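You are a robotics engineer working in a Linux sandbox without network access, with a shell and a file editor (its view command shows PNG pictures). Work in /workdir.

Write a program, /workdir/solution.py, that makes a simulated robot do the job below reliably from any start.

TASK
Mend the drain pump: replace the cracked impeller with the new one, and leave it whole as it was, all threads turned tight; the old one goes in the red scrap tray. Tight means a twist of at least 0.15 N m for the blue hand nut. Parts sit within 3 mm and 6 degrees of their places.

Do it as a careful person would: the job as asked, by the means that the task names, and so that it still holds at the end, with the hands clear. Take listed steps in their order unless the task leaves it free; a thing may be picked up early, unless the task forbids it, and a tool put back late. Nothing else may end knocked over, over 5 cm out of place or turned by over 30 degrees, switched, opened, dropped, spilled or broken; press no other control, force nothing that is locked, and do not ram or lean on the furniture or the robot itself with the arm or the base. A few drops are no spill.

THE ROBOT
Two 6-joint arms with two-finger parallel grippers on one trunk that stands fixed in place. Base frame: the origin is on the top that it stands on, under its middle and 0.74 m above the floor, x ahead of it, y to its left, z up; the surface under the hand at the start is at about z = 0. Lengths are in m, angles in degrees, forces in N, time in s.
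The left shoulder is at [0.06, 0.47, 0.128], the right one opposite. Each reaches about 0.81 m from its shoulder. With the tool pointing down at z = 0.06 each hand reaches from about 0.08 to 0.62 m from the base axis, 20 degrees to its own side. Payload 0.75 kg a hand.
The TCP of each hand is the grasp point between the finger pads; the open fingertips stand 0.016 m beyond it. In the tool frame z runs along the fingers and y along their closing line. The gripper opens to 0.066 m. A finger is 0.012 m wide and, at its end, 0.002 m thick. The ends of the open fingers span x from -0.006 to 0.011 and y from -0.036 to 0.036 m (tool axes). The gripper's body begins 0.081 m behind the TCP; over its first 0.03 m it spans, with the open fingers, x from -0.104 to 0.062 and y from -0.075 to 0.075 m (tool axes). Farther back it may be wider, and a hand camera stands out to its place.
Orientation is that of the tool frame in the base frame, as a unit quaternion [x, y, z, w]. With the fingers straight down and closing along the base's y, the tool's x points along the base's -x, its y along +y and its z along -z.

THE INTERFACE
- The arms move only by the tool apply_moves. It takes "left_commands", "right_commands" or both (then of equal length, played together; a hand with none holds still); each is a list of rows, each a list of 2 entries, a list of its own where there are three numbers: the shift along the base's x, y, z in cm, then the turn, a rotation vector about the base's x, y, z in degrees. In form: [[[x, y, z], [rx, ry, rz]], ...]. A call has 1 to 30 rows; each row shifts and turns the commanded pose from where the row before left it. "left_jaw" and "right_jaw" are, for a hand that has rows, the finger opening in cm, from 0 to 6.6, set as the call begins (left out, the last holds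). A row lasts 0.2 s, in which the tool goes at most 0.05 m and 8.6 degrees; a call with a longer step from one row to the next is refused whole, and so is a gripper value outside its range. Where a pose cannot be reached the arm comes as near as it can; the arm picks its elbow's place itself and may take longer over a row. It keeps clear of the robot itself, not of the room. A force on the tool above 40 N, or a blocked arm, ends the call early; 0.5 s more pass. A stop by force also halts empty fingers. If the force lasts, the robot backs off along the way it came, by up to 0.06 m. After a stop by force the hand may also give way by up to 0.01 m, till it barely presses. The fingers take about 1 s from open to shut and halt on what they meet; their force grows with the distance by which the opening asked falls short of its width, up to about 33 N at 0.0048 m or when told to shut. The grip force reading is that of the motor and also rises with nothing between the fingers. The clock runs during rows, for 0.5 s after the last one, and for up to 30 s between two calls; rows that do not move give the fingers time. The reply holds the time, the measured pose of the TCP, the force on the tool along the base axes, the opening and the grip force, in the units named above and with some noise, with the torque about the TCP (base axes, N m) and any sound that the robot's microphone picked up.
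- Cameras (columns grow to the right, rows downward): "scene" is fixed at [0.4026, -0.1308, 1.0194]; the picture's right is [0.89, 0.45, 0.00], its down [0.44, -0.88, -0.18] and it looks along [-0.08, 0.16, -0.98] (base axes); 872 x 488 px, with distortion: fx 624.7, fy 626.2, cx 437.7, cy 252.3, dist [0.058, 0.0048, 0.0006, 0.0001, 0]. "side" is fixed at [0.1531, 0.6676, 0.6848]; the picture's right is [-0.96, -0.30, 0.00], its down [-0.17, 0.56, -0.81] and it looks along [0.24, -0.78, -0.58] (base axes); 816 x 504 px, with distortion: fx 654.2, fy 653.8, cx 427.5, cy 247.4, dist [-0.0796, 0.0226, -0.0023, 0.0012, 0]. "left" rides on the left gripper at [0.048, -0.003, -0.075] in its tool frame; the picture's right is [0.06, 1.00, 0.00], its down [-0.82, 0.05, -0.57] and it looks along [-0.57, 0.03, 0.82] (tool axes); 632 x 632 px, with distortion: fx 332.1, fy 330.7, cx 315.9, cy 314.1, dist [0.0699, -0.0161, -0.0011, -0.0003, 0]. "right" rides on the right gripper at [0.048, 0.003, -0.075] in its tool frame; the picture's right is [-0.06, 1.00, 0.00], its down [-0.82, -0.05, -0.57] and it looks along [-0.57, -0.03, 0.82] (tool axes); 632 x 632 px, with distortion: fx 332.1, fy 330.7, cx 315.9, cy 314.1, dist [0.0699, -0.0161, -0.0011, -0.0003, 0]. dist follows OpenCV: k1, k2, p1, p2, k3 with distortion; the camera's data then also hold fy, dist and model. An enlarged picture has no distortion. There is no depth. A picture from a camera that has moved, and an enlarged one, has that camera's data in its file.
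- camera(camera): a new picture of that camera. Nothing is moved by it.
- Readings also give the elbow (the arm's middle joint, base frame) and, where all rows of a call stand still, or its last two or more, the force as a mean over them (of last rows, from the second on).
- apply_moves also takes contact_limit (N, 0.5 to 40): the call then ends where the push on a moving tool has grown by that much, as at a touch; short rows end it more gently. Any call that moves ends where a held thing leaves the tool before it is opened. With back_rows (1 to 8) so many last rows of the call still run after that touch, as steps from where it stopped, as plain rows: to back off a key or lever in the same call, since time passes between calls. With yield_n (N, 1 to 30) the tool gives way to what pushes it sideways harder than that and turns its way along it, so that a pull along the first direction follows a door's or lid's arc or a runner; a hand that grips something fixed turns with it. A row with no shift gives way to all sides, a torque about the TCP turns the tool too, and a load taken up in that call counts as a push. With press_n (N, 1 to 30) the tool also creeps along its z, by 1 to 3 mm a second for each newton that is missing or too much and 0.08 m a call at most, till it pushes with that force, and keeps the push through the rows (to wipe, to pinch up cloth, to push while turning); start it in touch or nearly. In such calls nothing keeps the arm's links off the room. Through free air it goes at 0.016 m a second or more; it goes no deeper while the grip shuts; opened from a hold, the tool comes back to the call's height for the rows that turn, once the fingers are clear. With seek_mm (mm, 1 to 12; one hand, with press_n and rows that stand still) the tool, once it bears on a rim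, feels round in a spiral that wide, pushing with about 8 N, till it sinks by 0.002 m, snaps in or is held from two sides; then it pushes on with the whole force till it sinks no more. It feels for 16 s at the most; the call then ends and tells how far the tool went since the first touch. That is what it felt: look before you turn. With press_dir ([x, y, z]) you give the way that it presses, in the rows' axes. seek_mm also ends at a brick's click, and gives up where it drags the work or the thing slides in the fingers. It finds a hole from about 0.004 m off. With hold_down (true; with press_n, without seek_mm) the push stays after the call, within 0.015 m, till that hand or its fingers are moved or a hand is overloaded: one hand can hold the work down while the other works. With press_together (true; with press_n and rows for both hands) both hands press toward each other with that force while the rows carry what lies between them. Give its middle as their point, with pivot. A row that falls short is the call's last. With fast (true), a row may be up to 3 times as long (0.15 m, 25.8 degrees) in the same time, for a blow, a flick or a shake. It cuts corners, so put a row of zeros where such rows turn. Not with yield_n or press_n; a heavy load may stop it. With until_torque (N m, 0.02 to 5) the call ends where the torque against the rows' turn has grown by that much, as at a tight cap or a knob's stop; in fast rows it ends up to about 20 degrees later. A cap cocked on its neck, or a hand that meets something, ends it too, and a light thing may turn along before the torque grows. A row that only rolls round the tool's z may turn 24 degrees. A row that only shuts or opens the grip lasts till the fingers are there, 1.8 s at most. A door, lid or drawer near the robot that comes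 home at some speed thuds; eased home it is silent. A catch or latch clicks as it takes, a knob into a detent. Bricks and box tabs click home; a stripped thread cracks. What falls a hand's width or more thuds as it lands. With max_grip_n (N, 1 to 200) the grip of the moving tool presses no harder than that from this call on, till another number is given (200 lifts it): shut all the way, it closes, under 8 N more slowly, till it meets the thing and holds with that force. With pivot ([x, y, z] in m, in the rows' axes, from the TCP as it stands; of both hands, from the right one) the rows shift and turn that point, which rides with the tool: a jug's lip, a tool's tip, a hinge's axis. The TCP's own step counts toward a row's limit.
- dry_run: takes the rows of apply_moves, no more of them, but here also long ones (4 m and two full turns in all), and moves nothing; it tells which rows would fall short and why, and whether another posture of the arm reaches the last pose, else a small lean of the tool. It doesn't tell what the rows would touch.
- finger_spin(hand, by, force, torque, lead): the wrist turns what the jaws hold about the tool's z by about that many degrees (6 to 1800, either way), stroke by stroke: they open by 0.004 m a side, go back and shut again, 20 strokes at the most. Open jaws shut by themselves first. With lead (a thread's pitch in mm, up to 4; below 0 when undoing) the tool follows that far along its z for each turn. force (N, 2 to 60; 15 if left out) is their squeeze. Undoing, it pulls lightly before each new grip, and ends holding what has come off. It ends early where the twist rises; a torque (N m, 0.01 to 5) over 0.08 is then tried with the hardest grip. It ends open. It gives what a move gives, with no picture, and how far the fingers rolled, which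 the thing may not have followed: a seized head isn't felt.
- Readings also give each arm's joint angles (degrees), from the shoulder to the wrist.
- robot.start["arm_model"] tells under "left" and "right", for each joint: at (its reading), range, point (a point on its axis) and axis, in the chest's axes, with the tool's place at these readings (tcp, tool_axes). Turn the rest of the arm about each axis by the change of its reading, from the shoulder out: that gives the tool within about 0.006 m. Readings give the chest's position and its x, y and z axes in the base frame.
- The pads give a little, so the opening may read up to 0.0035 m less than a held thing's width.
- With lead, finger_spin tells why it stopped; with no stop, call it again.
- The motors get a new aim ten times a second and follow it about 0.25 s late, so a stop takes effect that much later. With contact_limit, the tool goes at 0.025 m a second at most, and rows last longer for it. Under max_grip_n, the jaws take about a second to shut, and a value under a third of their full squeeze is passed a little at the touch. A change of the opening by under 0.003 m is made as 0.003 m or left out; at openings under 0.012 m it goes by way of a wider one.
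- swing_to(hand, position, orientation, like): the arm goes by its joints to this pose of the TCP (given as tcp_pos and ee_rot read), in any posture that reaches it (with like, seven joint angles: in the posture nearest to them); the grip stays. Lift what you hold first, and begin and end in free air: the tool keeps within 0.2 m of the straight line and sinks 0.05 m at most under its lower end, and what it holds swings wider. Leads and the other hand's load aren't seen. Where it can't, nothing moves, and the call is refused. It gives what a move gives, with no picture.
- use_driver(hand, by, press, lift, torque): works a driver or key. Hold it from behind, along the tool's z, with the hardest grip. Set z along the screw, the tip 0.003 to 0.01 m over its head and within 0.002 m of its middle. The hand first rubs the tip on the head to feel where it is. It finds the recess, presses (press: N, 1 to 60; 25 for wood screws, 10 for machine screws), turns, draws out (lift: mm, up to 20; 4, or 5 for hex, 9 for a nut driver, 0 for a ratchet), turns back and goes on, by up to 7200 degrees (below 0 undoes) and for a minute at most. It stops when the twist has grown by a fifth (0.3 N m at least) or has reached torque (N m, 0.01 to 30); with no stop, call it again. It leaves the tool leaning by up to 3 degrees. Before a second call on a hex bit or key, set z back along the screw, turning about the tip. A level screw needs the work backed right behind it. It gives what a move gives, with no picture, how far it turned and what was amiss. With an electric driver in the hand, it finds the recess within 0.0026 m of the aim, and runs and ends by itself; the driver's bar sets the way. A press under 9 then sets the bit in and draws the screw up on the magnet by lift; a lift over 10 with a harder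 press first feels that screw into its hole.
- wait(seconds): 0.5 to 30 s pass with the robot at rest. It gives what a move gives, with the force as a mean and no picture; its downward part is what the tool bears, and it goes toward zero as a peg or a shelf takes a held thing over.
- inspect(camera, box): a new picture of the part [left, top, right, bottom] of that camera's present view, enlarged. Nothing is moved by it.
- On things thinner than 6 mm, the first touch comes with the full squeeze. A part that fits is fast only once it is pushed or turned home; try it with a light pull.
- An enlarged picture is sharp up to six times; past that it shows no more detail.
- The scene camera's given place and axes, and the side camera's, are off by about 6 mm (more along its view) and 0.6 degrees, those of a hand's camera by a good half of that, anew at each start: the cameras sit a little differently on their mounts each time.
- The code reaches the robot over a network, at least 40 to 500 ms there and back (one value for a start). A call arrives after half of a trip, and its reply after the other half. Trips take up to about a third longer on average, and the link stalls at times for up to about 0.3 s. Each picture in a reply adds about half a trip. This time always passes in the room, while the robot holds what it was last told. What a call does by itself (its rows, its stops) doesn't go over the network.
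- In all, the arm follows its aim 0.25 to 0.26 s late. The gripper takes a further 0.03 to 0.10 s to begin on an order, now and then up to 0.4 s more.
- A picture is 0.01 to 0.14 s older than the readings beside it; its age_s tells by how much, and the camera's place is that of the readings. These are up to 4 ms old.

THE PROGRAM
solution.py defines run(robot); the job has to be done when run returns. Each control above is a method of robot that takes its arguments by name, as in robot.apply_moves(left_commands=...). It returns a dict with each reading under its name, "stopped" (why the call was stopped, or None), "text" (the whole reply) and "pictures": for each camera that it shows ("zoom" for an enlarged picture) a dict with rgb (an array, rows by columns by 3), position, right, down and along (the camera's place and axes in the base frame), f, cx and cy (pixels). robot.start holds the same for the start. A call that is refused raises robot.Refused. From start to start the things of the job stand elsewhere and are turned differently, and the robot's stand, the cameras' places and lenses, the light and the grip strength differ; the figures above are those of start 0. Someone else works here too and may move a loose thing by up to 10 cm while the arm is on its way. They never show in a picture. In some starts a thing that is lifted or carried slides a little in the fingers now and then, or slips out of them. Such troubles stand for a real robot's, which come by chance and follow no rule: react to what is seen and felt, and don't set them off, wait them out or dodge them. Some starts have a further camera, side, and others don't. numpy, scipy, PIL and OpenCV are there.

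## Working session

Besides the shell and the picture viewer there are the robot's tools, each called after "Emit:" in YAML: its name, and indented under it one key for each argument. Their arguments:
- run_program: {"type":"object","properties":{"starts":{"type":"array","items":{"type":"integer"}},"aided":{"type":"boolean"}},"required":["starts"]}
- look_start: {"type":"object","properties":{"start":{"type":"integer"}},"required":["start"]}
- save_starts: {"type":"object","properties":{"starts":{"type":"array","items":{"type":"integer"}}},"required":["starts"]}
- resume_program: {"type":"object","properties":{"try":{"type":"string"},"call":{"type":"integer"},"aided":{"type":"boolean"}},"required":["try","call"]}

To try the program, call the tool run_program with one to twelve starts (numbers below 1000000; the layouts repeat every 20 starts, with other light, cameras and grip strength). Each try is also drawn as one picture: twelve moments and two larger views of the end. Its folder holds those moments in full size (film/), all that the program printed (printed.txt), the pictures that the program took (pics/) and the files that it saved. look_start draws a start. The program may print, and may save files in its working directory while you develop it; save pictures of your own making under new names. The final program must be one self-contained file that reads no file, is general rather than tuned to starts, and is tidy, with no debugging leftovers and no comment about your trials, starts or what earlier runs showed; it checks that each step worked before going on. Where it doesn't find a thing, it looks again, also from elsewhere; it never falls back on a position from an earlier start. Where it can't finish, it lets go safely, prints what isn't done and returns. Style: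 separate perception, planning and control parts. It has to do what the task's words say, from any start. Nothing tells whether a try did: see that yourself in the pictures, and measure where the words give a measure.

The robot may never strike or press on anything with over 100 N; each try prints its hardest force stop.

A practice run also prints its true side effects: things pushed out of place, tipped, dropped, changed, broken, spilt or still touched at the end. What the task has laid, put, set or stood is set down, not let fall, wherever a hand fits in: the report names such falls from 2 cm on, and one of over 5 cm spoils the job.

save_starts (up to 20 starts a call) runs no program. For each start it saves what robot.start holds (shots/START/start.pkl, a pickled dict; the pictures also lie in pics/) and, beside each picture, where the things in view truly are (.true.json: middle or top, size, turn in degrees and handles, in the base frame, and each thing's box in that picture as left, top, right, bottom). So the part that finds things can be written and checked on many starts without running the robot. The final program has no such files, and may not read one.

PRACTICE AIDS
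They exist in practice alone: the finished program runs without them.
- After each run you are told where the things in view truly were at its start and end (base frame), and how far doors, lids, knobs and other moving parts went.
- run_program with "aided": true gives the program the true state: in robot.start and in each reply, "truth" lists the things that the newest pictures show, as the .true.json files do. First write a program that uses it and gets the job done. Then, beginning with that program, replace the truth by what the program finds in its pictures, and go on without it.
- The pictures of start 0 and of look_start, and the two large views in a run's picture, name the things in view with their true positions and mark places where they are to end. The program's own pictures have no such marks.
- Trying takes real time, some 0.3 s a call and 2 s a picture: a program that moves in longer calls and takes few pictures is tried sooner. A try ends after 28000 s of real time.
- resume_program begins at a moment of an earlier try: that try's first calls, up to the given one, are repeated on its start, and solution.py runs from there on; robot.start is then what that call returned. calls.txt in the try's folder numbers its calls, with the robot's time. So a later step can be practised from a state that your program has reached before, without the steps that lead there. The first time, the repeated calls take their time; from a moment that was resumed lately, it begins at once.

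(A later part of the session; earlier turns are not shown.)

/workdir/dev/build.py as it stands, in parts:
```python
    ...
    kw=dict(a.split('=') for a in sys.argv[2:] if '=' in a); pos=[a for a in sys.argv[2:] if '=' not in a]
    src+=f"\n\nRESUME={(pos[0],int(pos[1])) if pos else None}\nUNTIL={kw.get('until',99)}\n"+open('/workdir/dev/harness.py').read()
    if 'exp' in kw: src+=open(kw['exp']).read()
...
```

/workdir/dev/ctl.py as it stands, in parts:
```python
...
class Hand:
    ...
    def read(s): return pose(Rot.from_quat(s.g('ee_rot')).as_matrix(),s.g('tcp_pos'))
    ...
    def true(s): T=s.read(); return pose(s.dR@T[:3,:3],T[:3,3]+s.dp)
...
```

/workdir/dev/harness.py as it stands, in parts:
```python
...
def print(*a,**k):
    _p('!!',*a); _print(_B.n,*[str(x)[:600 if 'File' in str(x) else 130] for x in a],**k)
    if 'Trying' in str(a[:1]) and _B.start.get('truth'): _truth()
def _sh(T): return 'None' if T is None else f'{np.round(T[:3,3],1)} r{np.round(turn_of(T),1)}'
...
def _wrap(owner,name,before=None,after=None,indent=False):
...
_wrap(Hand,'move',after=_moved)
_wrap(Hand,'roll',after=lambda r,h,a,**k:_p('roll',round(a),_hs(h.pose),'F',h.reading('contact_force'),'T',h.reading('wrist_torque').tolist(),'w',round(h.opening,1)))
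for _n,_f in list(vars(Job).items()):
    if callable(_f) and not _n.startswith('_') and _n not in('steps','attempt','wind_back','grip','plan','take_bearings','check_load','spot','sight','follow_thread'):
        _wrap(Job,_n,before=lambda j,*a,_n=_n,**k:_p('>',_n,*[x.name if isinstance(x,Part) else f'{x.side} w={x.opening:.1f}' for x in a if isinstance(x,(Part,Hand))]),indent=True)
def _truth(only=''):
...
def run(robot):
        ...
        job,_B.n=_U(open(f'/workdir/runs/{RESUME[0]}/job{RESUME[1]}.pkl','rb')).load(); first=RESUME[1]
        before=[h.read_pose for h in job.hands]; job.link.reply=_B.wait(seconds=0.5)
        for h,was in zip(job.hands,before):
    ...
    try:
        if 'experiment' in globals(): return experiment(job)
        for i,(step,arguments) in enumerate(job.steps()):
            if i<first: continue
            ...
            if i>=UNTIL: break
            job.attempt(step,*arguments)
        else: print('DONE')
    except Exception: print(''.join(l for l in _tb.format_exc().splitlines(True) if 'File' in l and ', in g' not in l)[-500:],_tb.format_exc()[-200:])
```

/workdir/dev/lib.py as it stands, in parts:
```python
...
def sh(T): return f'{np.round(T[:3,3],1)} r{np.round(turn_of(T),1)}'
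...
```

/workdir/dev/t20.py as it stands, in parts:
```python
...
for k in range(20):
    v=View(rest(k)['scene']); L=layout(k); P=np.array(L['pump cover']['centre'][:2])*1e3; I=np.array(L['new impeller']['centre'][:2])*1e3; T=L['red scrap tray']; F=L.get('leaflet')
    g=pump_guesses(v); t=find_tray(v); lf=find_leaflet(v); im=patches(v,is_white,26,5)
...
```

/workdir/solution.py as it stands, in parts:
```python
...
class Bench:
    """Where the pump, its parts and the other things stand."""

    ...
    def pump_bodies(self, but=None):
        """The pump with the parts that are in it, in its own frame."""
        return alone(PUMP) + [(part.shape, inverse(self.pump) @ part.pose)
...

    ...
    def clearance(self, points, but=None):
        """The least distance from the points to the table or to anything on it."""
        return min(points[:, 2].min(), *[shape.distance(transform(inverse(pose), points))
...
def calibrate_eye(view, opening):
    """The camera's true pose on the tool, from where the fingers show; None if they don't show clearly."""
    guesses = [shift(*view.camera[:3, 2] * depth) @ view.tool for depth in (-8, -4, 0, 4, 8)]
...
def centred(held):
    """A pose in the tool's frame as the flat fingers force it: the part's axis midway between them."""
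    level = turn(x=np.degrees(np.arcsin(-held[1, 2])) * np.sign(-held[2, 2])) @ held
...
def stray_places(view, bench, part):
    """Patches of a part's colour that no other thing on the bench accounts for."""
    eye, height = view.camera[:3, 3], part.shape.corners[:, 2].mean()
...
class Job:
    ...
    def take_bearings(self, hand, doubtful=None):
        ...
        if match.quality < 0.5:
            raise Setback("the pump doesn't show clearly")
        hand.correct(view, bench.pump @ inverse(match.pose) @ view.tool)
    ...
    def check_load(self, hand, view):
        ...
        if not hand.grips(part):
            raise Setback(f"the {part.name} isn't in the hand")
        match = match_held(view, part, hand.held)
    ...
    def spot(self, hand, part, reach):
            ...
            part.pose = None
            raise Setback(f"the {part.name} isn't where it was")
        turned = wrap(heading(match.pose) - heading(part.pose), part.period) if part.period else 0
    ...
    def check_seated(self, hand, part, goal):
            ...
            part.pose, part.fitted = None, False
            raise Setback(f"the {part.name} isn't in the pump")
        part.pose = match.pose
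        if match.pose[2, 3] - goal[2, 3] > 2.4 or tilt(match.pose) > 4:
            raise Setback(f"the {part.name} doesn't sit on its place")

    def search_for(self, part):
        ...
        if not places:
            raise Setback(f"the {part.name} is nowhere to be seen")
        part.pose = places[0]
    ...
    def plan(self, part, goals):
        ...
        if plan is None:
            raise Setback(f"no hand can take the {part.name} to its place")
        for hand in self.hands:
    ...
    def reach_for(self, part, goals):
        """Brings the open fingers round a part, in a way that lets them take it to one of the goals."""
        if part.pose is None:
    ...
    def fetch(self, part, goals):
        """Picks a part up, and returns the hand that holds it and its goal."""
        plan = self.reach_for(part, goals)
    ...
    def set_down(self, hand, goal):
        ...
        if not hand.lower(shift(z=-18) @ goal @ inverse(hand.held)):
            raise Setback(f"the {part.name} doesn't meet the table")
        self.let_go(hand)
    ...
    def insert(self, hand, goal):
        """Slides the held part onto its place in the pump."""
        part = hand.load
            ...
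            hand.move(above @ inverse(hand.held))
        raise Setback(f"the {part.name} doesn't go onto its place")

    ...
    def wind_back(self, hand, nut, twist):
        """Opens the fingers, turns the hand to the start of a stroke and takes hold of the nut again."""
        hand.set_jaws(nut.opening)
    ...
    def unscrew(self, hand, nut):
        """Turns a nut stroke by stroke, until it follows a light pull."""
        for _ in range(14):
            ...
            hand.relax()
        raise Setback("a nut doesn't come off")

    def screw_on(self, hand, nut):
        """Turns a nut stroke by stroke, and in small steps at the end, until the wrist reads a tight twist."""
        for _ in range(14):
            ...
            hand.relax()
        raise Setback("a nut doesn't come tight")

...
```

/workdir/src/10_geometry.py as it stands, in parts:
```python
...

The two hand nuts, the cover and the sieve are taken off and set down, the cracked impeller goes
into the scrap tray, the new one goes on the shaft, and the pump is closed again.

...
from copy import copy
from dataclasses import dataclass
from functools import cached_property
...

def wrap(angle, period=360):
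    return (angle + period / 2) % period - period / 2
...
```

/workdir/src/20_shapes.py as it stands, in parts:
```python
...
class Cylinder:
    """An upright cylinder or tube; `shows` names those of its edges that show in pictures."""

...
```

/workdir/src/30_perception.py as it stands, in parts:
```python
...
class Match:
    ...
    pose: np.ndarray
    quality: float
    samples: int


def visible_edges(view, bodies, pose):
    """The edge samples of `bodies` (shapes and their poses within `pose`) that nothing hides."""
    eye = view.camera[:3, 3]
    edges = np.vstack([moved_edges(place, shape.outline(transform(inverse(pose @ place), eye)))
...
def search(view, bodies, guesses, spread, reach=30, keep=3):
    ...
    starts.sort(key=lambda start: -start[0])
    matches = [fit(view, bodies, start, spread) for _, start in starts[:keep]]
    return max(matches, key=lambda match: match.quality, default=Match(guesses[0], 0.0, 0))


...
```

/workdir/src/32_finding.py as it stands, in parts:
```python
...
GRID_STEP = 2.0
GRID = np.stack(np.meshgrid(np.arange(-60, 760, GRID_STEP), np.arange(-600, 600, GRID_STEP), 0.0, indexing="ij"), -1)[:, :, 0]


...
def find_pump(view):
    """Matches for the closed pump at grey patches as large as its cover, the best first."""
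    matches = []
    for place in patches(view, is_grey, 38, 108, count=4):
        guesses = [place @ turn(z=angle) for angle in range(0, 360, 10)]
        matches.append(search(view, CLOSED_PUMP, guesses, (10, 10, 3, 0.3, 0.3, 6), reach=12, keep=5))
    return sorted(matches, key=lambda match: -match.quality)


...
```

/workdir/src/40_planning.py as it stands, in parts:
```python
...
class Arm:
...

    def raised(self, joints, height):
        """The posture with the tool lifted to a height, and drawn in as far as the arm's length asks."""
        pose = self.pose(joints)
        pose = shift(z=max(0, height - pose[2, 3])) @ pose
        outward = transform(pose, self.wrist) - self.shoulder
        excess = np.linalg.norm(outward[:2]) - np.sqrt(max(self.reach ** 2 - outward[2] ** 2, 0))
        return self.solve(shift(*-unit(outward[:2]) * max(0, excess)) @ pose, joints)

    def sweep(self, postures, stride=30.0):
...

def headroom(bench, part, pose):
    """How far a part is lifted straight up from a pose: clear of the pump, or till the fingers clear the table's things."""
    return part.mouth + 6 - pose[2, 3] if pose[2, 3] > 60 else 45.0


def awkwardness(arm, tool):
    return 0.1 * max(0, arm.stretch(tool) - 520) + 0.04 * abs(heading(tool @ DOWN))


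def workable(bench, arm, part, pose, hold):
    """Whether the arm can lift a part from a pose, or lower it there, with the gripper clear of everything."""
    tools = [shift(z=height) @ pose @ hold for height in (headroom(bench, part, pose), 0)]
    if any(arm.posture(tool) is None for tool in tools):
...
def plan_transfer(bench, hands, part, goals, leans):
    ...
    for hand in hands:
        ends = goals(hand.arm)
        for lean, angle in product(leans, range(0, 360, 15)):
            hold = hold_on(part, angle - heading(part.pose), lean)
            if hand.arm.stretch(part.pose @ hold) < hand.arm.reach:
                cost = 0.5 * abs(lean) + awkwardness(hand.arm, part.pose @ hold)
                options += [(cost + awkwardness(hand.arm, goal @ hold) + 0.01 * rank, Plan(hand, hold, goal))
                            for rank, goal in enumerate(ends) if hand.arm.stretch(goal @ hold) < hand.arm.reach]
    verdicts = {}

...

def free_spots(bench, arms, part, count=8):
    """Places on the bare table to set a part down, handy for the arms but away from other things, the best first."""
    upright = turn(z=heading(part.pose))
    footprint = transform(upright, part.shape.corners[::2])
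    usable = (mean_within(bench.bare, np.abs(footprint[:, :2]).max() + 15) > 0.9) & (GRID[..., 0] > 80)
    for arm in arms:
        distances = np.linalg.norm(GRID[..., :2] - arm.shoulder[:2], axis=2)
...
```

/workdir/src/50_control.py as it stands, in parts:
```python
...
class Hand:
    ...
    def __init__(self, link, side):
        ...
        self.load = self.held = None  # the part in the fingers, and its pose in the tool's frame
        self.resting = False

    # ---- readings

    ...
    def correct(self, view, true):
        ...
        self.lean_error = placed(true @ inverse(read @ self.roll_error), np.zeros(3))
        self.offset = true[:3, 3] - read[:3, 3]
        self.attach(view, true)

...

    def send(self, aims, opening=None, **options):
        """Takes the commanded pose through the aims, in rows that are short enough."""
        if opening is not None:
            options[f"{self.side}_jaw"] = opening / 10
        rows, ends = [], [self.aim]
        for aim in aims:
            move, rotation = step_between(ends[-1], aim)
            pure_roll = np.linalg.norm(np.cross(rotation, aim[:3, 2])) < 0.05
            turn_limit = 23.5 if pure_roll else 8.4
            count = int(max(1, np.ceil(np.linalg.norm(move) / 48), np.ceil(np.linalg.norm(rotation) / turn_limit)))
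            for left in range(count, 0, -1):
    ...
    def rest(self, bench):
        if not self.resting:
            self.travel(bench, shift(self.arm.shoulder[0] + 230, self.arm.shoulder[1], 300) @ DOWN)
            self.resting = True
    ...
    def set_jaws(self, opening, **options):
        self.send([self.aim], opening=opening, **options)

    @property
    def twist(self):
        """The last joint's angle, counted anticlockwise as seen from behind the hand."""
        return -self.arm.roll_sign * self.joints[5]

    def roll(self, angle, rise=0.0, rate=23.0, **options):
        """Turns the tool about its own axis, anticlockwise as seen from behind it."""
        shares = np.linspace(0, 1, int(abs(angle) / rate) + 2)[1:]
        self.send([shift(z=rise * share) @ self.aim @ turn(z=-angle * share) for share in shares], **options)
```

View /workdir/v/m.png

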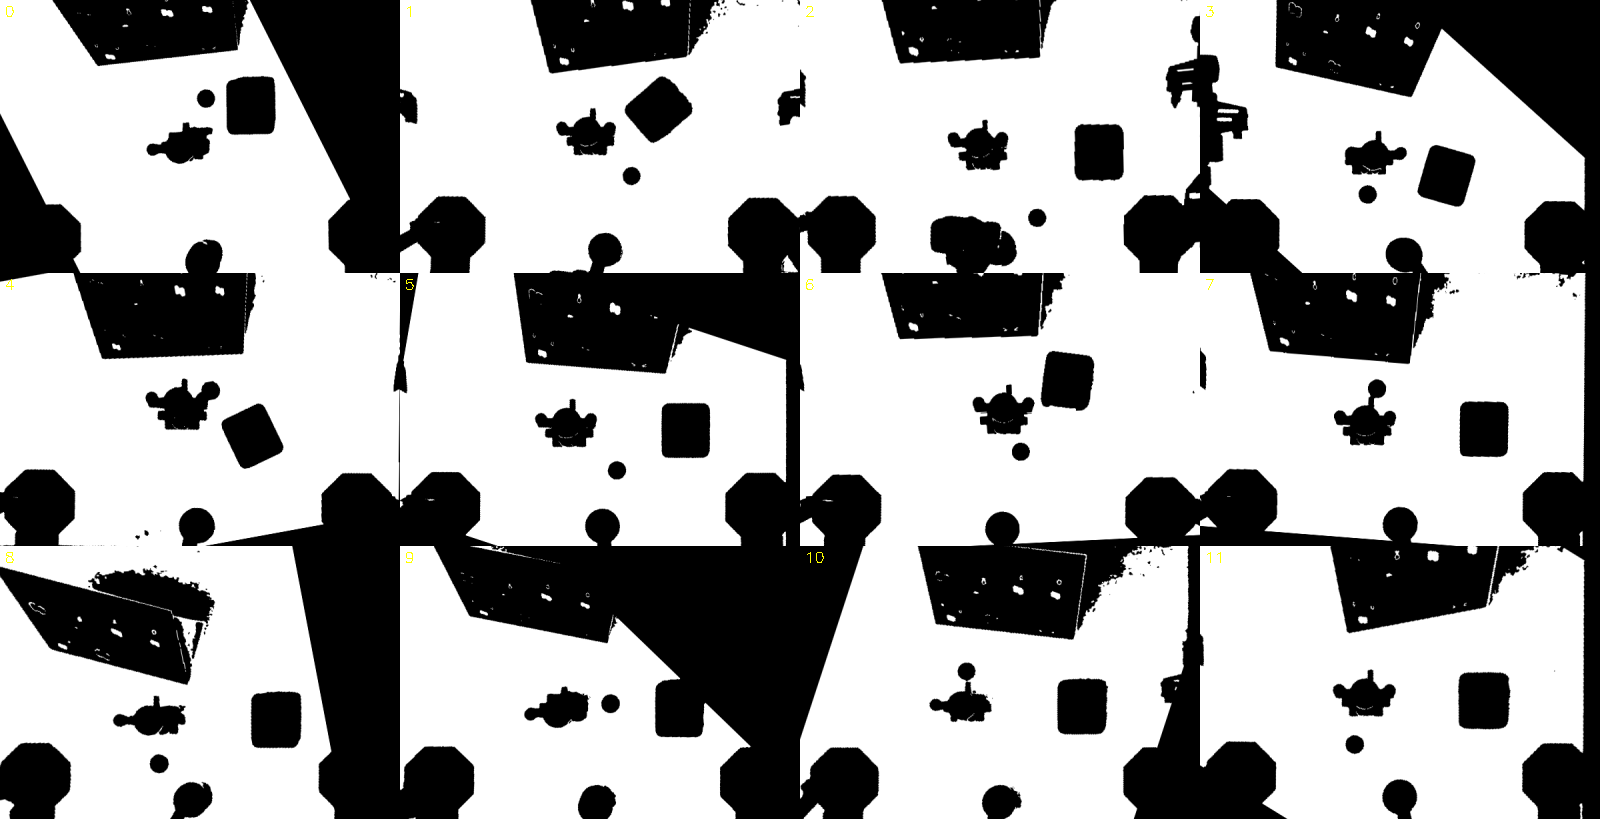

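```bash
cd /workdir; cp -r src dev/src_025
python3 - <<'E'
import re
def sub(f,a,b,n=1):
    s=open(f).read(); assert s.count(a)>=1,(f,a); open(f,'w').write(s.replace(a,b) if n==0 else s.replace(a,b,n))
f='src/30_perception.py'
sub(f,'''    quality: float
    samples: int
''','''    quality: float
    samples: int


def best(*matches):
    return max(matches, key=lambda match: match.quality)
''')
sub(f,'''    matches = [fit(view, bodies, start, spread) for _, start in starts[:keep]]
    return max(matches, key=lambda match: match.quality, default=Match(guesses[0], 0.0, 0))
''','''    return best(Match(guesses[0], 0.0, 0), *[fit(view, bodies, start, spread) for _, start in starts[:keep]])
''')
f='src/32_finding.py'
sub(f,'''GRID = np.stack(np.meshgrid(np.arange(-60, 760, GRID_STEP), np.arange(-600, 600, GRID_STEP), 0.0, indexing="ij"), -1)[:, :, 0]
''','''GRID = np.moveaxis(np.mgrid[-60:760:GRID_STEP, -600:600:GRID_STEP, 0:1][..., 0], 0, -1)  # points on the table
''')
sub(f,'''    """Matches for the closed pump at grey patches as large as its cover, the best first."""
    matches = []
    for place in patches(view, is_grey, 38, 108, count=4):
        guesses = [place @ turn(z=angle) for angle in range(0, 360, 10)]
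        matches.append(search(view, CLOSED_PUMP, guesses, (10, 10, 3, 0.3, 0.3, 6), reach=12, keep=5))
    return sorted(matches, key=lambda match: -match.quality)
''','''    """The closed pump's pose, from a grey patch as large as its cover, or None."""
    for place in patches(view, is_grey, 38, 108, count=4):
        guesses = [place @ turn(z=angle) for angle in range(0, 360, 10)]
        match = search(view, CLOSED_PUMP, guesses, (10, 10, 3, 0.3, 0.3, 6), reach=12, keep=5)
        if match.quality > 0.66:
            return levelled(match.pose)
    return None
''')
f='src/10_geometry.py'
sub(f,'''def wrap(angle''','''def about(point, rotation):
    """A rotation about a point."""
    return shift(*point) @ rotation @ shift(*np.negative(point))


def wrap(angle''')
E
cat > src/34_parts.py <<'E'
# ======================================================================================
# Perception: the parts, and what is known of the bench
# ======================================================================================

CLEAR, FAIR = 0.75, 0.55  # qualities of a match: one that needs no second search, and one that is still believed


@dataclass(eq=False)
class Part:
    name: str
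    shape: Shape
    colour: Callable
    radius: float        # of the patch that it makes, seen from above
    grip_height: float   # of the TCP over its underside
    grip_width: float
    seat: np.ndarray     # its place in the pump's frame
    mouth: float         # the height in the pump at which it begins to slide onto its place
    period: float        # the turn after which it looks the same; 0 if it is round
    tilts: tuple         # at which it can lie on the table
    thread: float = 0.0  # how far over its seat its thread takes hold
    fitted: bool = True  # whether it is in the pump
    seated: bool = True  # whether it sits there as it should
    pose: np.ndarray = None

    @property
    def opening(self):
        return self.grip_width + 16

    @property
    def middle(self):
        return np.array([0, 0, self.shape.corners[:, 2].max() / 2])

    def spun(self, pose, spacing):
        """The pose, turned about the part's axis in all the ways that look different."""
        return [pose @ turn(z=angle) for angle in np.arange(0, max(self.period, 1), spacing)]

    def nearest(self, pose, other):
        """Of all poses that look the same as this one, the nearest to the other."""
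        spin = heading(inverse(other) @ pose)
        return pose @ turn(z=(wrap(spin, self.period) if self.period else 0) - spin)

    def lying(self, place):
        """The poses in which the part can lie at a place on the table."""
        poses = []
        for angle in self.tilts:
            for pose in self.spun(turn(y=angle) @ shift(*-self.middle), 15 if angle % 180 == 0 else 30):
                pose = shift(z=-transform(pose, self.shape.corners)[:, 2].min()) @ pose
                poses += [place @ turn(z=way) @ pose for way in range(0, 360, 20 if angle % 180 else 360)]
        return poses

    def lose(self):
        self.pose, self.fitted, self.seated = None, False, False


class Bench:
    """Where the pump, its parts and the other things stand."""

    def __init__(self):
        self.nuts = [Part("hand nut", NUT, is_blue, 13.5, 23.5, 27, seat, 118.3, 0, (0, 90, 180), thread=7)
                     for seat in NUT_SEATS]
        self.cover = Part("cover", COVER, is_grey, 38, 55, 27, COVER_SEAT, 118.3, 180, (0,))
        self.sieve = Part("sieve", SIEVE, is_green, 35, 26, 33, SIEVE_SEAT, 94, 0, (0, 127, 180))
        self.old_impeller = Part("cracked impeller", IMPELLER, is_brown, 26, 27, 15, IMPELLER_SEAT, 98.3, 60, (0, 135))
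        self.new_impeller = replace(self.old_impeller, name="new impeller", colour=is_white, fitted=False, seated=False)
        self.parts = [*self.nuts, self.cover, self.sieve, self.old_impeller, self.new_impeller]
        self.pump = self.tray = self.leaflet = self.bare = None

    def place_pump(self, pose):
        self.pump = pose
        for part in self.parts:
            if part.fitted:
                part.pose = pose @ part.seat

    def pump_bodies(self, but=None):
        """The pump with the parts that are in it, in its own frame."""
        return alone(PUMP) + [(part.shape, inverse(self.pump) @ part.pose)
                              for part in self.parts if part.fitted and part is not but]

    def bodies(self, but=None):
        bodies = [TRUNK, self.leaflet, (PUMP, self.pump), (TRAY, self.tray)]
        bodies += [(part.shape, part.pose) for part in self.parts if part is not but]
        return [body for body in bodies if body is not None and body[1] is not None]

    def clearance(self, points, but=None):
        """The least distance from the points to the table or to anything on it."""
        return min(points[:, 2].min(), *[shape.distance(transform(inverse(pose), points))
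                                         for shape, pose in self.bodies(but)])


def calibrate_eye(view, opening):
    """The camera's true pose on the tool, from where the fingers show; None if they don't show clearly."""
    guesses = [shift(*view.camera[:3, 2] * depth) @ view.tool for depth in (-8, -4, 0, 4, 8)]
    background = view.only(lambda red, blue, light: light > -1)
    background.screens = []
    match = search(background, alone(finger_edges(opening)), guesses, (5, 5, 5, 0.6, 0.6, 0.6), reach=40, keep=5)
    return inverse(match.pose) @ view.camera if match.quality > 0.93 else None


def match_pump(view, bodies, pump):
    """The pump's match in a hand's view: near where it is expected, or else wherever the arm's errors allow."""
    match = search(view, bodies, [pump], (6, 6, 6, 2, 2, 3), reach=24)
    if match.quality > CLEAR:
        return match
    guesses = [shift(z=rise) @ about(view.tool[:3, 3], turn(x, y, z)) @ pump
               for rise, x, y, z in product((-5, 5), (-3, 0, 3), (-3, 0, 3), (-8, -4, 0, 4, 8))]
    spread = (12, 12, 10, 3, 3, 4)
    wide = search(view, bodies, guesses, spread, reach=110, keep=8)
    return best(match, wide, fit(view, bodies, wide.pose, spread))


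def right_way_round(view, match):
    """Of a match for the closed pump and its half turn, the one that more of the picture speaks for."""
    other = fit(view, CLOSED_PUMP, match.pose @ turn(z=180), (6, 6, 6, 2, 2, 3), reaches=(3, 2, 2))
    return max(match, other, key=lambda match: (match.quality - 0.5) * match.samples)


def match_part(view, part, reach):
    """The match for a loose part near its pose, in any heading."""
    bodies, spread = alone(part.shape), (10, 10, 4, 1, 1, 6)
    guesses = [shift(z=rise) @ part.pose for rise in (0, -4, 4)]
    match = search(view, bodies, guesses, spread, reach)
    if match.quality > CLEAR:
        return match
    guesses = [shift(z=rise) @ pose for pose in part.spun(part.pose, 7.5) for rise in (-8, -3, 3, 8)]
    return best(match, search(view, bodies, guesses, spread, reach, keep=6))


def match_stray(view, part, place):
    """The match for a part that lies near a place in any way."""
    guesses = [shift(z=rise) @ pose for pose in part.lying(place) for rise in (-5, 5)]
    match = search(view, alone(part.shape), guesses, (10, 10, 6, 3, 3, 10), reach=40, keep=10)
    return best(match, fit(view, alone(part.shape), match.pose, (10, 10, 6, 3, 3, 10)))


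def match_fitted(view, part):
    """The match for a part in the pump, which may have stuck on its way down."""
    guesses = [shift(z=rise) @ part.pose for rise in (0, 3, 6, -3)]
    return search(view, alone(part.shape), guesses, (1, 1, 4, 2, 2, 3), reach=6, keep=4)


def match_held(view, part, held):
    """The match, in the tool's frame, for a part that may have slid or swivelled between the fingers."""
    into_tool, view = inverse(view.tool), copy(view)
    view.camera, view.screens = into_tool @ view.camera, [(shape, into_tool @ pose) for shape, pose in view.screens]

    def among(depths, swivels, reach):
        guesses = [shift(z=depth) @ about((0, 0, 8), turn(y=swivel)) @ centred(held)
                   for depth, swivel in product(depths, swivels)]
        return search(view, alone(part.shape), guesses, (3, 0.6, 3, 0.3, 3, 4), reach, keep=5)

    match = among((0, -2, 2), (0, -5, 5), reach=24)
    return match if match.quality > CLEAR else best(match, among(range(-4, 17, 3), range(-30, 31, 6), reach=40))


def centred(held):
    """A pose in the tool's frame as the flat fingers force it: the part's axis midway between them."""
    axis = held[:3, 2]
    return placed(turn(*np.degrees(np.cross(axis, unit(axis * (1, 0, 1))))) @ held, held[:3, 3] * (1, 0, 1))


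def stray_places(view, bench, part):
    """Patches of a part's colour that no other thing on the bench accounts for."""
    eye, places = view.camera[:3, 3], patches(view, part.colour, part.radius, part.middle[2])
    others = [(shape, inverse(pose)) for shape, pose in bench.bodies(but=part)]
    return [place for place in places if not any(
        shape.hides(transform(into_shape, eye), transform(into_shape @ place, part.middle[None]), 4)[0]
        for shape, into_shape in others)]
E
python3 - <<'E'
def sub(f,a,b,n=1):
    s=open(f).read(); assert s.count(a)>=1,(f,a); open(f,'w').write(s.replace(a,b) if n==0 else s.replace(a,b,n))
sub('/workdir/src/10_geometry.py','from dataclasses import dataclass','from dataclasses import dataclass, replace')
f='/workdir/src/40_planning.py'
sub(f,'''    def raised(self, joints, height):
        """The posture with the tool lifted to a height, and drawn in as far as the arm's length asks."""
        pose = self.pose(joints)
        pose = shift(z=max(0, height - pose[2, 3])) @ pose
        outward = transform(pose, self.wrist) - self.shoulder
        excess = np.linalg.norm(outward[:2]) - np.sqrt(max(self.reach ** 2 - outward[2] ** 2, 0))
        return self.solve(shift(*-unit(outward[:2]) * max(0, excess)) @ pose, joints)
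''','''    def drawn_in(self, pose, slack=0.0):
        """The pose, drawn toward the shoulder as far as the arm's length asks."""
        outward = transform(pose, self.wrist) - self.shoulder
        excess = np.linalg.norm(outward[:2]) - np.sqrt(max((self.reach - slack) ** 2 - outward[2] ** 2, 0))
        return shift(*-unit(outward[:2]) * max(0, excess)) @ pose

    def raised(self, joints, height):
        """The posture with the tool lifted to a height."""
        pose = self.pose(joints)
        return self.solve(self.drawn_in(shift(z=max(0, height - pose[2, 3])) @ pose), joints)
''')
sub(f,'''def headroom(bench, part, pose):
    """How far a part is lifted straight up from a pose: clear of the pump, or till the fingers clear the table's things."""
    return part.mouth + 6 - pose[2, 3] if pose[2, 3] > 60 else 45.0


def awkwardness(arm, tool):
    return 0.1 * max(0, arm.stretch(tool) - 520) + 0.04 * abs(heading(tool @ DOWN))
''','''def holds_on(part, leans):
    """The ways to take a part as it lies, with the fingers closing along a level line."""
    if tilt(part.pose) < 10:
        return [hold_on(part, angle - heading(part.pose), lean) for lean, angle in product(leans, range(0, 360, 15))]
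    upward = np.degrees(np.arctan2(part.pose[2, 1], part.pose[2, 0]))
    return [hold_on(part, upward + 90 - 90 * side, lean * side) for side in SIDES for lean in range(0, 91, 5)]


def headroom(part, pose):
    """How far a part is lifted straight up from a pose: clear of the pump, or of the things on the table."""
    return max(part.mouth + 6 - pose[2, 3], 10.0) if pose[2, 3] > 60 else 45.0


def awkwardness(arm, tool):
    lean = tilt(tool @ DOWN)
    return 0.1 * max(0, arm.stretch(tool) - 520) + 0.04 * abs(heading(tool @ DOWN)) + 0.2 * lean + 0.002 * lean ** 2


def lookout(bench, arm, place, height):
    """A pose from which the hand's camera sees a place, or None."""
    outward = np.degrees(np.arctan2(*(place[:2, 3] - arm.shoulder[:2])[::-1]))
    for rise, angle in product((0, 40, 80), (0, outward, outward + 45, outward - 45)):
        tool = arm.drawn_in(shift(*place[:2, 3], height + rise) @ turn(z=angle) @ shift(x=-20) @ DOWN, slack=10)
        sees = apart(tool, place) < 90 or angle == outward
        if sees and arm.posture(tool) is not None and bench.clearance(transform(tool, OPEN_GRIPPER)) > 25:
            return tool
    return None
''')
sub(f,'(headroom(bench, part, pose), 0)','(headroom(part, pose), 0)')
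sub(f,'''        ends = goals(hand.arm)
        for lean, angle in product(leans, range(0, 360, 15)):
            hold = hold_on(part, angle - heading(part.pose), lean)
            if hand.arm.stretch(part.pose @ hold) < hand.arm.reach:
                cost = 0.5 * abs(lean) + awkwardness(hand.arm, part.pose @ hold)
                options += [(cost + awkwardness(hand.arm, goal @ hold) + 0.01 * rank, Plan(hand, hold, goal))
                            for rank, goal in enumerate(ends) if hand.arm.stretch(goal @ hold) < hand.arm.reach]
''','''        arm, ends = hand.arm, goals(hand.arm)
        for hold in holds_on(part, leans):
            if arm.stretch(part.pose @ hold) < arm.reach:
                cost = awkwardness(arm, part.pose @ hold)
                options += [(cost + awkwardness(arm, goal @ hold) + 0.01 * rank, Plan(hand, hold, goal))
                            for rank, goal in enumerate(ends) if arm.stretch(goal @ hold) < arm.reach]
''')
sub(f,'''def free_spots(bench, arms, part, count=8):
    """Places on the bare table to set a part down, handy for the arms but away from other things, the best first."""
    upright = turn(z=heading(part.pose))
    footprint = transform(upright, part.shape.corners[::2])
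    usable = (mean_within(bench.bare, np.abs(footprint[:, :2]).max() + 15) > 0.9) & (GRID[..., 0] > 80)
''','''def free_spots(bench, arms, part, angle, count=8):
    """Places on the bare table to stand a part, handy for the arms but away from other things, the best first."""
    upright = turn(z=angle)
    footprint = transform(upright, part.shape.corners[::2])
    usable = (mean_within(bench.bare, np.abs(footprint[:, :2]).max() + 15) > 0.98) & (GRID[..., 0] > 80)
''')
f='/workdir/src/20_shapes.py'
s=open(f).read().rstrip('\n')+'''


OPEN_GRIPPER = np.vstack([gripper_points(FULL_OPENING), fingers(FULL_OPENING).corners])
'''
open(f,'w').write(s)
f='/workdir/src/50_control.py'
sub(f,'''        self.resting = False

''','''        self.resting = self.aligned = False

''')
sub(f,'def send(self, aims, opening=None, **options):','def send(self, aims, opening=None, turn_limit=8.4, **options):')
sub(f,'''= opening / 10
''','''= min(opening, FULL_OPENING) / 10
''')
sub(f,'''            pure_roll = np.linalg.norm(np.cross(rotation, aim[:3, 2])) < 0.05
            turn_limit = 23.5 if pure_roll else 8.4
''','')
sub(f,'''        self.send([shift(z=rise * share) @ self.aim @ turn(z=-angle * share) for share in shares], **options)''',
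'''        aims = [shift(z=rise * share) @ self.aim @ turn(z=-angle * share) for share in shares]
        self.send(aims, turn_limit=23.5, **options)''')
E
cat > src/60_job.py <<'E'
# ======================================================================================
# Control: looking at the bench
# ======================================================================================

class Surveyor:
    """Keeps what is known of the bench, and of the hands' true poses, up to date."""

    def __init__(self, link, bench, hands):
        self.link, self.bench, self.hands = link, bench, hands
        self.scene_error = np.eye(4)

    def stand_clear(self, but=None):
        for hand in self.hands:
            if hand is not but:
                hand.rest(self.bench)

    def look_at_scene(self):
        self.stand_clear()
        view = self.link.look("scene")
        view.camera = self.scene_error @ view.camera
        return view

    def overviews(self):
        """Wide views of the bench: from the fixed cameras, then from the hands' cameras at several places."""
        yield self.look_at_scene()
        if "side" in self.link.start["pictures"]:
            yield self.link.look("side")
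        for hand, side in zip(self.hands, SIDES):
            for x, y, angle in ((170, 170, 0), (300, 230, -90), (300, 150, 170)):
                tool = shift(x, side * y, 300) @ turn(z=side * angle) @ DOWN
                if self.bench.clearance(transform(tool, OPEN_GRIPPER)) > 25:
                    self.stand_clear(but=hand)
                    hand.travel(self.bench, tool)
                    yield hand.look(WIDE_VIEW)

    def find(self, name, finder):
        for view in self.overviews():
            found = finder(view)
            if found is not None:
                return found
        raise Setback(f"the {name} is nowhere to be seen")

    def look_from_near(self, hand, place, height):
        tool = lookout(self.bench, hand.arm, place, height)
        if tool is None:
            raise Setback(f"the {hand.side} hand can't get near enough to look")
        self.stand_clear(but=hand)
        hand.travel(self.bench, tool)
        return hand.look(WIDE_VIEW)

    def nearest_hand(self, place):
        return min(self.hands, key=lambda hand: hand.arm.stretch(place @ DOWN))

    def calibrate(self, hand):
        """Finds out how the camera sits on the hand, against whichever part of the table shows the fingers best."""
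        for aside in (0, 100, 200):
            hand.travel(self.bench, shift(y=-aside * np.sign(hand.arm.shoulder[1])) @ hand.resting_pose)
            eye = calibrate_eye(hand.look(WIDE_VIEW), hand.opening)
            if eye is not None:
                hand.eye, hand.resting = eye, aside == 0
                return
        raise Setback(f"the {hand.side} fingers don't show clearly")

    def survey(self):
        """Finds the pump and all else. From then on, the true frame is that of the hand nearest to the pump."""
        bench, self.scene_error = self.bench, np.eye(4)
        for hand in self.hands:
            self.calibrate(hand)
        bench.leaflet = find_leaflet(self.look_at_scene())
        from_afar = self.find("pump", find_pump)
        bench.place_pump(from_afar)
        hand = self.nearest_hand(from_afar)
        view = self.look_from_near(hand, from_afar, 195)
        match = right_way_round(view, match_pump(view, CLOSED_PUMP, from_afar))
        if match.quality < FAIR:
            raise Setback("the pump doesn't show clearly")
        upright = turn(z=heading(match.pose) + wrap(heading(from_afar) - heading(match.pose), 180))
        tool = upright @ inverse(match.pose) @ view.tool
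        bench.place_pump(shift(*(view.tool - tool)[:2, 3]) @ upright)
        hand.correct(view, shift(*bench.pump[:2, 3]) @ tool)
        self.scene_error = shift(*(bench.pump - from_afar)[:2, 3])
        self.take_stock()
        self.search_for(bench.new_impeller)

    def take_stock(self):
        """Looks where the tray stands and where the table is bare, since loose things may have been moved."""
        bench, view = self.bench, self.look_at_scene()
        bench.bare, bench.leaflet = from_above(view, is_table), find_leaflet(view) or bench.leaflet
        bench.tray = find_tray(view)
        if bench.tray is None:
            bench.tray = self.find("scrap tray", find_tray)

    def align(self, hand):
        """Corrects the hand's pose by a look at the pump from a safe height."""
        self.correct_by_pump(hand, self.look_from_near(hand, self.bench.pump, 195))

    def correct_by_pump(self, hand, view, screens=(), but=None):
        match = match_pump(view.behind(*screens), self.bench.pump_bodies(but), self.bench.pump)
        if match.quality < FAIR:
            raise Setback("the pump doesn't show clearly")
        hand.correct(view, self.bench.pump @ inverse(match.pose) @ view.tool)
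        return view

    def take_bearings(self, hand):
        """Corrects the hand's pose, and that of what it holds, by a look at the pump from close by."""
        view = hand.look()
        if hand.load and not self.check_load(hand, view):
            raise Setback(f"the {hand.load.name} doesn't show clearly in the fingers")
        self.correct_by_pump(hand, view, [(hand.load.shape, view.tool @ hand.held)] if hand.load else [])

    def check_load(self, hand, view):
        """Sees how the held part lies in the fingers, and tells whether it showed."""
        part = hand.load
        if not hand.grips(part):
            raise Setback(f"the {part.name} isn't in the hand")
        match = match_held(view.behind(*self.bench.bodies()), part, hand.held)
        if match.quality > 0.45:
            hand.held = part.nearest(match.pose, hand.held)
        return match.quality > 0.45

    def spot(self, hand, part, reach):
        """Finds a loose part near where it is expected in the hand's view."""
        match = match_part(hand.look().behind(*self.bench.bodies(but=part)), part, reach)
        if match.quality < FAIR:
            part.lose()
            raise Setback(f"the {part.name} isn't where it was")
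        part.pose = part.nearest(match.pose if tilt(match.pose) > 10 else levelled(match.pose), part.pose)

    def check_seated(self, hand, part, rise=0.0):
        """Makes sure that a part sits in the pump, no higher than by `rise` over its seat."""
        view = self.correct_by_pump(hand, hand.look(), [(part.shape, part.pose)], but=part)
        match = match_fitted(view.behind(*self.bench.bodies(but=part)), part)
        if match.quality < 0.45:
            part.lose()
            raise Setback(f"the {part.name} isn't in the pump")
        part.pose = part.nearest(match.pose, part.pose)
        part.seated = part.pose[2, 3] - part.seat[2, 3] < rise + 2.4 and tilt(part.pose) < 4
        if not part.seated:
            raise Setback(f"the {part.name} doesn't sit on its place")

    def search_for(self, part):
        """Looks for patches of a part's colour, and at each of them from near."""
        bench = self.bench
        for overview in self.overviews():
            for place in stray_places(overview, bench, part)[:3]:
                hand = self.nearest_hand(place)
                if hand.arm.stretch(place @ DOWN) > hand.arm.reach + 150:
                    continue
                if not hand.aligned:
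                    self.align(hand)
                view = self.look_from_near(hand, place, 110).behind(*bench.bodies(but=part))
                place = min(stray_places(view, bench, part), key=lambda near: apart(near, place), default=place)
                match = match_stray(view, part, place)
                if match.quality > FAIR:
                    part.pose = match.pose if tilt(match.pose) > 10 else levelled(match.pose)
                    return
        raise Setback(f"the {part.name} is nowhere to be seen")


# ======================================================================================
# Control: the job
# ======================================================================================

LEANS = (0, 8, -8, 16, -16, 24, -24, 32, -32, 40, -40)
STROKE_RISE = 0.9  # how far a nut travels in one full stroke of the wrist
TIGHT = 0.30       # N m as read: the 0.15 N m asked for, the wrist's friction and a margin


class Job:
    def __init__(self, robot):
        link, self.bench = Link(robot), Bench()
        self.hands = [Hand(link, "left"), Hand(link, "right")]
        self.eyes = Surveyor(link, self.bench, self.hands)

    # ---- picking up

    def plan(self, part, goals):
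        if part.pose is None:
            self.eyes.search_for(part)
        plan = plan_transfer(self.bench, self.hands, part, goals, (0,) if part.thread and part.fitted else LEANS)
        if plan is None:
            raise Setback(f"no hand can take the {part.name} to its place")
        self.eyes.stand_clear(but=plan.hand)
        if not plan.hand.aligned:
            self.eyes.align(plan.hand)
        return plan

    def sight(self, hand, part, reach):
        if part.fitted:
            self.eyes.take_bearings(hand)
        else:
            self.eyes.spot(hand, part, reach)

    def reach_for(self, part, goals):
        """Brings the open fingers round a part, in a way that lets them take it to one of the goals."""
        for _ in range(3):
            plan = self.plan(part, goals)
            hand, expected = plan.hand, part.pose
            hand.travel(self.bench, shift(z=max(25, headroom(part, expected))) @ expected @ plan.hold)
            hand.set_jaws(part.opening)
            self.sight(hand, part, reach=60)
            move, rotation = step_between(expected, part.pose)
            if np.linalg.norm(move[:2]) < 12 and np.linalg.norm(rotation) < 10:
                break
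        hand.settle(shift(z=20) @ part.pose @ plan.hold, aside=1.5)
        hand.move(part.pose @ plan.hold)
        self.sight(hand, part, reach=24)
        hand.settle(part.pose @ plan.hold, aside=0.8)
        return plan

    def fetch(self, part, goals):
        """Picks a part up, and returns the hand that holds it and its goal."""
        plan = self.reach_for(part, goals)
        hand = plan.hand
        if part.thread and part.fitted:
            self.unscrew(hand, part)
        else:
            hand.grip(part)
        hand.load, hand.held = part, centred(part.nearest(inverse(hand.pose) @ part.pose, inverse(plan.hold)))
        height = headroom(part, part.pose)
        part.lose()
        hand.lift(height, stride=8)
        self.eyes.check_load(hand, hand.look())
        return hand, plan.goal

    # ---- putting down

    def set_down(self, hand, goal):
        """Lowers the held part until the table bears it, and lets go."""
        part = hand.load
        hand.travel(self.bench, shift(z=45) @ goal @ inverse(hand.held))
        self.eyes.check_load(hand, hand.look())
        tool = goal @ inverse(hand.held)
        if hand.lower(shift(z=12) @ tool, step=8):
            raise Setback(f"something is in the way of the {part.name}")
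        if not hand.lower(shift(z=-25) @ tool):
            raise Setback(f"the {part.name} doesn't meet the table")
        hand.let_go()
        part.pose = levelled(part.pose)
        hand.lift(45)
        self.eyes.spot(hand, part, reach=24)

    def hover(self, hand, above):
        """Brings the held part exactly to a pose over the pump."""
        for _ in range(4):
            self.eyes.take_bearings(hand)
            move, rotation = step_between(hand.pose @ hand.held, above)
            if np.linalg.norm(move[:2]) < 0.6 and abs(move[2]) < 2 and np.linalg.norm(rotation[:2]) < 1.5:
                return
            hand.settle(above @ inverse(hand.held), aside=0.4)

    def feel_in(self, hand, goal):
        """Lowers the held part, sliding it toward its place where it bears on a rim. Tells whether it went in."""
        tool = goal @ inverse(hand.held)
        for _ in range(4):
            hand.lower(shift(z=-8) @ tool)
            self.eyes.take_bearings(hand)
            miss = step_between(hand.pose @ hand.held, goal)[0]
            if -miss[2] < (5 if hand.load.thread else 2.4):
                return True
            hand.relax()
            tool = shift(*(hand.pose - tool)[:2, 3] + miss[:2] + unit(miss[:2])) @ tool
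            hand.move(shift(z=hand.pose[2, 3] - tool[2, 3] - 1) @ tool, learning=0)
        return False

    def insert(self, hand, goal):
        """Slides the held part onto its place in the pump."""
        part = hand.load
        above = shift(z=part.mouth + 3 - goal[2, 3]) @ goal
        hand.travel(self.bench, shift(z=12) @ above @ inverse(hand.held))
        for _ in range(5):
            self.hover(hand, above)
            if self.feel_in(hand, goal):
                return
            hand.relax()
            hand.move(above @ inverse(hand.held))
        raise Setback(f"the {part.name} doesn't go onto its place")

    # ---- the nuts

    def wind_back(self, hand, nut, twist):
        """Opens the fingers, turns the hand to the start of a stroke and takes hold of the nut again."""
        hand.set_jaws(nut.opening)
        hand.roll(twist - hand.twist)
        hand.settle(nut.pose @ hold_on(nut, heading(hand.pose @ DOWN) - heading(nut.pose), 0), aside=1.0, tries=4)
        hand.grip(nut)

    def follow_thread(self, nut, rise):
        seat = self.bench.pump @ nut.seat
        nut.pose = shift(z=np.clip(nut.pose[2, 3] + rise - seat[2, 3], 0, nut.thread)) @ seat

    def unscrew(self, hand, nut):
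        """Turns a nut stroke by stroke, until it follows a light pull."""
        for _ in range(14):
            self.wind_back(hand, nut, -ROLL_LIMIT)
            hand.roll(ROLL_LIMIT - hand.twist, rise=STROKE_RISE)
            self.follow_thread(nut, STROKE_RISE)
            before = hand.pose[2, 3]
            hand.lift(5, learning=0)
            if hand.pose[2, 3] - before > 2.5:
                self.follow_thread(nut, nut.thread)
                nut.pose = shift(z=hand.pose[2, 3] - before) @ nut.pose
                return
            hand.relax()
        raise Setback("a nut doesn't come off")

    def screw_on(self, hand, nut):
        """Turns a nut stroke by stroke, and in small steps at the end, until the wrist reads a tight twist."""
        for _ in range(14):
            self.follow_thread(nut, -STROKE_RISE)
            self.wind_back(hand, nut, ROLL_LIMIT)
            hand.lift(-2, learning=0)
            hand.roll(-ROLL_LIMIT - hand.twist, rise=-STROKE_RISE, rate=8, until_torque=0.12)
            for _ in range(24):
                if hand.twist < 5 - ROLL_LIMIT:
                    break
                hand.roll(-3)
                if hand.reading("wrist_torque")[2] >= TIGHT:
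                    hand.relax()
                    return
            hand.relax()
        nut.seated = False
        raise Setback("a nut doesn't come tight")

    # ---- the steps; each may be called again after a setback

    def take_off(self, part):
        self.eyes.take_stock()
        if part.pose is None:
            self.eyes.search_for(part)
        if part.pose[2, 3] > 60:
            self.set_down(*self.fetch(part, lambda arm: free_spots(self.bench, [arm], part, heading(part.pose))))

    def scrap(self, part):
        self.eyes.take_stock()
        spots = [self.bench.tray @ shift(z=TRAY_FLOOR) @ turn(z=angle) for angle in range(0, 360, 30)]
        self.set_down(*self.fetch(part, lambda arm: spots))

    def put_on(self, part):
        if part.seated:
            return
        seat = self.bench.pump @ shift(z=part.thread) @ part.seat
        goals = [seat @ turn(z=angle) for angle in range(0, 360, part.period or 15)]
        hand, goal = self.fetch(part, lambda arm: goals)
        self.insert(hand, goal)
        hand.let_go()
        part.fitted = True
        hand.lift(20)
        self.eyes.check_seated(hand, part, rise=part.thread)

    def fasten(self, nut):
        self.put_on(nut)
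        self.follow_thread(nut, 0)
        hand = self.reach_for(nut, lambda arm: [nut.pose]).hand
        twist = hand.twist
        self.screw_on(hand, nut)
        hand.set_jaws(nut.opening)
        hand.roll(twist - hand.twist)
        hand.lift(20)
        self.eyes.check_seated(hand, nut)

    def steps(self):
        bench = self.bench
        return [("find the pump and the parts", self.eyes.survey, ()),
                *[(f"take the {part.name} off", self.take_off, (part,))
                  for part in (*bench.nuts, bench.cover, bench.sieve)],
                ("put the cracked impeller in the tray", self.scrap, (bench.old_impeller,)),
                *[(f"fit the {part.name}", self.put_on, (part,))
                  for part in (bench.new_impeller, bench.sieve, bench.cover)],
                *[("screw the hand nut on", self.fasten, (nut,)) for nut in bench.nuts],
                ("take the hands away", self.eyes.stand_clear, ())]

    # ---- setbacks

    def free_hands(self):
        """Sets down what a hand still holds, and lifts the open fingers away."""
        for hand in self.hands:
            if hand.load and hand.grips(hand.load):
                spots = free_spots(self.bench, [hand.arm], hand.load, heading(hand.pose @ hand.held))
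                self.set_down(hand, spots[0])
            elif not hand.resting:
                hand.load = None
                hand.relax()
                hand.set_jaws(max(hand.opening, 43))
                hand.lift(30)
            hand.aligned = False

    def attempt(self, step, *arguments):
        """Carries a step out, anew after each setback. Tells whether it worked."""
        for setbacks in range(8):
            try:
                if setbacks:
                    self.free_hands()
                step(*arguments)
                return True
            except Setback as setback:
                print(f"Setback: {setback}.")
        return False


def run(robot):
    job = Job(robot)
    steps = job.steps()
    for done, (_, step, arguments) in enumerate(steps):
        if not job.attempt(step, *arguments):
            job.attempt(job.free_hands)
            job.attempt(job.eyes.stand_clear)
            print("Not done: " + "; ".join(name for name, _, _ in steps[done:]) + ".")
            return
    print("The pump is mended.")
E
python3 - <<'E'
def sub(f,a,b,n=1):
    s=open(f).read(); assert s.count(a)>=1,(f,a); open(f,'w').write(s.replace(a,b) if n==0 else s.replace(a,b,n))
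f='/workdir/src/50_control.py'
sub(f,'''        self.resting = self.aligned = False
''','''        self.resting_pose = shift(self.arm.shoulder[0] + 230, self.arm.shoulder[1], 300) @ DOWN
        self.resting = self.aligned = False
''')
sub(f,'self.travel(bench, shift(self.arm.shoulder[0] + 230, self.arm.shoulder[1], 300) @ DOWN)','self.travel(bench, self.resting_pose)')
sub(f,'''        self.offset = true[:3, 3] - read[:3, 3]
''','''        self.offset, self.aligned = true[:3, 3] - read[:3, 3], True
''')
sub(f,'''        self.send([self.aim], opening=opening, **options)
''','''        self.send([self.aim], opening=opening, **options)

    def grip(self, part):
        self.set_jaws(0)
        self.relax()
        if not self.grips(part):
            raise Setback(f"the fingers didn't close on the {part.name}")

    def let_go(self):
        self.relax()
        part, self.load = self.load, None
        part.pose = self.pose @ self.held
        self.set_jaws(part.opening)
''')
f='/workdir/dev/harness.py'
sub(f,"if 'Trying' in str(a[:1])","if 'Setback' in str(a[:1])")
sub(f,'''for _n,_f in list(vars(Job).items()):
    if callable(_f) and not _n.startswith('_') and _n not in('steps','attempt','wind_back','grip','plan','take_bearings','check_load','spot','sight','follow_thread'):
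        _wrap(Job,_n,''','''for _c,_n,_f in [(c,n,f) for c in (Job,Surveyor) for n,f in vars(c).items()]+[(Hand,'let_go',Hand.let_go)]:
    if callable(_f) and not _n.startswith('_') and _n not in('steps','attempt','wind_back','plan','take_bearings','check_load','spot','sight','follow_thread','stand_clear','overviews','nearest_hand','correct_by_pump','look_at_scene','find'):
        _wrap(_c,_n,''')
sub(f,'job.link.reply=','job.eyes.link.reply=')
sub(f,'for i,(step,arguments) in enumerate','for i,(_,step,arguments) in enumerate')
sub(f,'''            job.attempt(step,*arguments)
''','''            if not job.attempt(step,*arguments): print('FAILED at step',i); break
''')
E
python3 dev/build.py dev; cd dev; python3 - <<'E'
from lib import *
print(GRID.shape,GRID[0,0],GRID[-1,-1])
B=Bench()
for p in B.parts: print(p.name,len(p.lying(np.eye(4))),sorted({(round(tilt(q)),round(q[2,3],1)) for q in p.lying(np.eye(4))}))
import time
for k in range(20):
    R=rest(k); v=View(R['scene']); t=time.time(); p=find_pump(v); print(k,sh(p),round(time.time()-t,1),end=' | ')
    if R.get('side'):
        p=find_pump(View(R['side'])); print(p is not None and sh(p),end='')
    print()
E
```

```text
(410, 600, 3) [ -60. -600.    0.] [758. 598.   0.]
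hand nut 20 [(0, np.float64(0.0)), (90, np.float64(13.9)), (180, np.float64(26.2))]
hand nut 20 [(0, np.float64(0.0)), (90, np.float64(13.9)), (180, np.float64(26.2))]
cover 12 [(0, np.float64(0.0))]
sieve 20 [(0, np.float64(0.0)), (127, np.float64(31.1)), (180, np.float64(29.7))]
cracked impeller 40 [(0, np.float64(0.0)), (135, np.float64(24.0)), (135, np.float64(24.1))]
new impeller 40 [(0, np.float64(0.0)), (135, np.float64(24.0)), (135, np.float64(24.1))]
0 [321.8  41.2  -0.3] r[0.  0.  0.4] 0.8 | False
1 [332.9  27.7  -2.9] r[0.  0.  0.2] 0.7 | [327.3  50.    2.6] r[ 0.   0.  -0.1]
2 [286.2  48.4   2.7] r[0. 0. 0.] 0.8 | [281.6  43.8   0.4] r[  -0.    -0.  -179.7]
3 [275.8  92.1  -3.1] r[ 0.   0.  -0.2] 0.8 | [280.9 104.5   2.5] r[  -0.    -0.  -179.9]
4 [329.5  50.9  -0.2] r[ 0.   0.  -0.7] 0.8 | [333.8  49.9  -4.1] r[0.  0.  0.2]
5 [277.4  90.7  -4.2] r[ 0.   0.  -0.2] 0.9 | [288.2 101.9   5.4] r[  0.    0.  179.9]
6 [316.  -12.7  -4.4] r[  0.    0.  179.7] 0.9 | [321.9  -0.6   2. ] r[ 0.   0.  -0.5]
7 [282.2  96.7  -1.5] r[ 0.   0.  -0.5] 0.8 | [274.1 101.    0.7] r[ 0.   0.  -0.5]
8 [235.3 112.4   2. ] r[ 0.   0.  -0.3] 1.5 | [235.6  97.6   1.5] r[0.  0.  0.2]
9 [274.4 105.7  -0.2] r[ 0.   0.  -0.4] 0.9 | False
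10 [271.7  95.3  -2. ] r[0.  0.  0.1] 0.9 | [278.7 106.2   0.6] r[ 0.   0.  -0.1]
11 [286.9 100.    0.1] r[ 0.   0.  -0.4] 0.9 | [289.6 100.6  -0.1] r[0.  0.  0.3]
12 [270.8 102.3   0.4] r[ 0.   0.  -0.2] 0.9 | False
13 [278.5 102.9  -0.8] r[0.  0.  0.1] 0.8 | [269.2 124.2 -11.5] r[ 0.  0. -1.]
14 [173.1  98.6  -0.1] r[ 0.   0.  -0.2] 0.8 | [177.1  97.2  -3.1] r[  -0.    -0.  -179.9]
15 [324.5  43.7  -1.9] r[ 0.   0.  -0.7] 1.4 | [328.4  48.    2.3] r[ 0.   0.  -0.2]
16 [281.   51.4   0.1] r[ 0.   0.  -0.4] 0.8 | [276.8  49.7   2. ] r[ 0.   0.  -0.3]
17 [217.3 106.3   4.4] r[ 0.   0.  -0.4] 0.8 | [235.8  96.2   2.1] r[  -0.    -0.  -179.9]
18 [329.3 117.3   0.2] r[ 0.   0.  -0.6] 0.8 | [326.7  85.3   6.3] r[  0.    0.  179.6]
19 [273.8 110.5   4.7] r[  0.    0.  179.6] 0.8 | [270.2 111.9   1. ] r[  -0.    -0.  -179.9]
```

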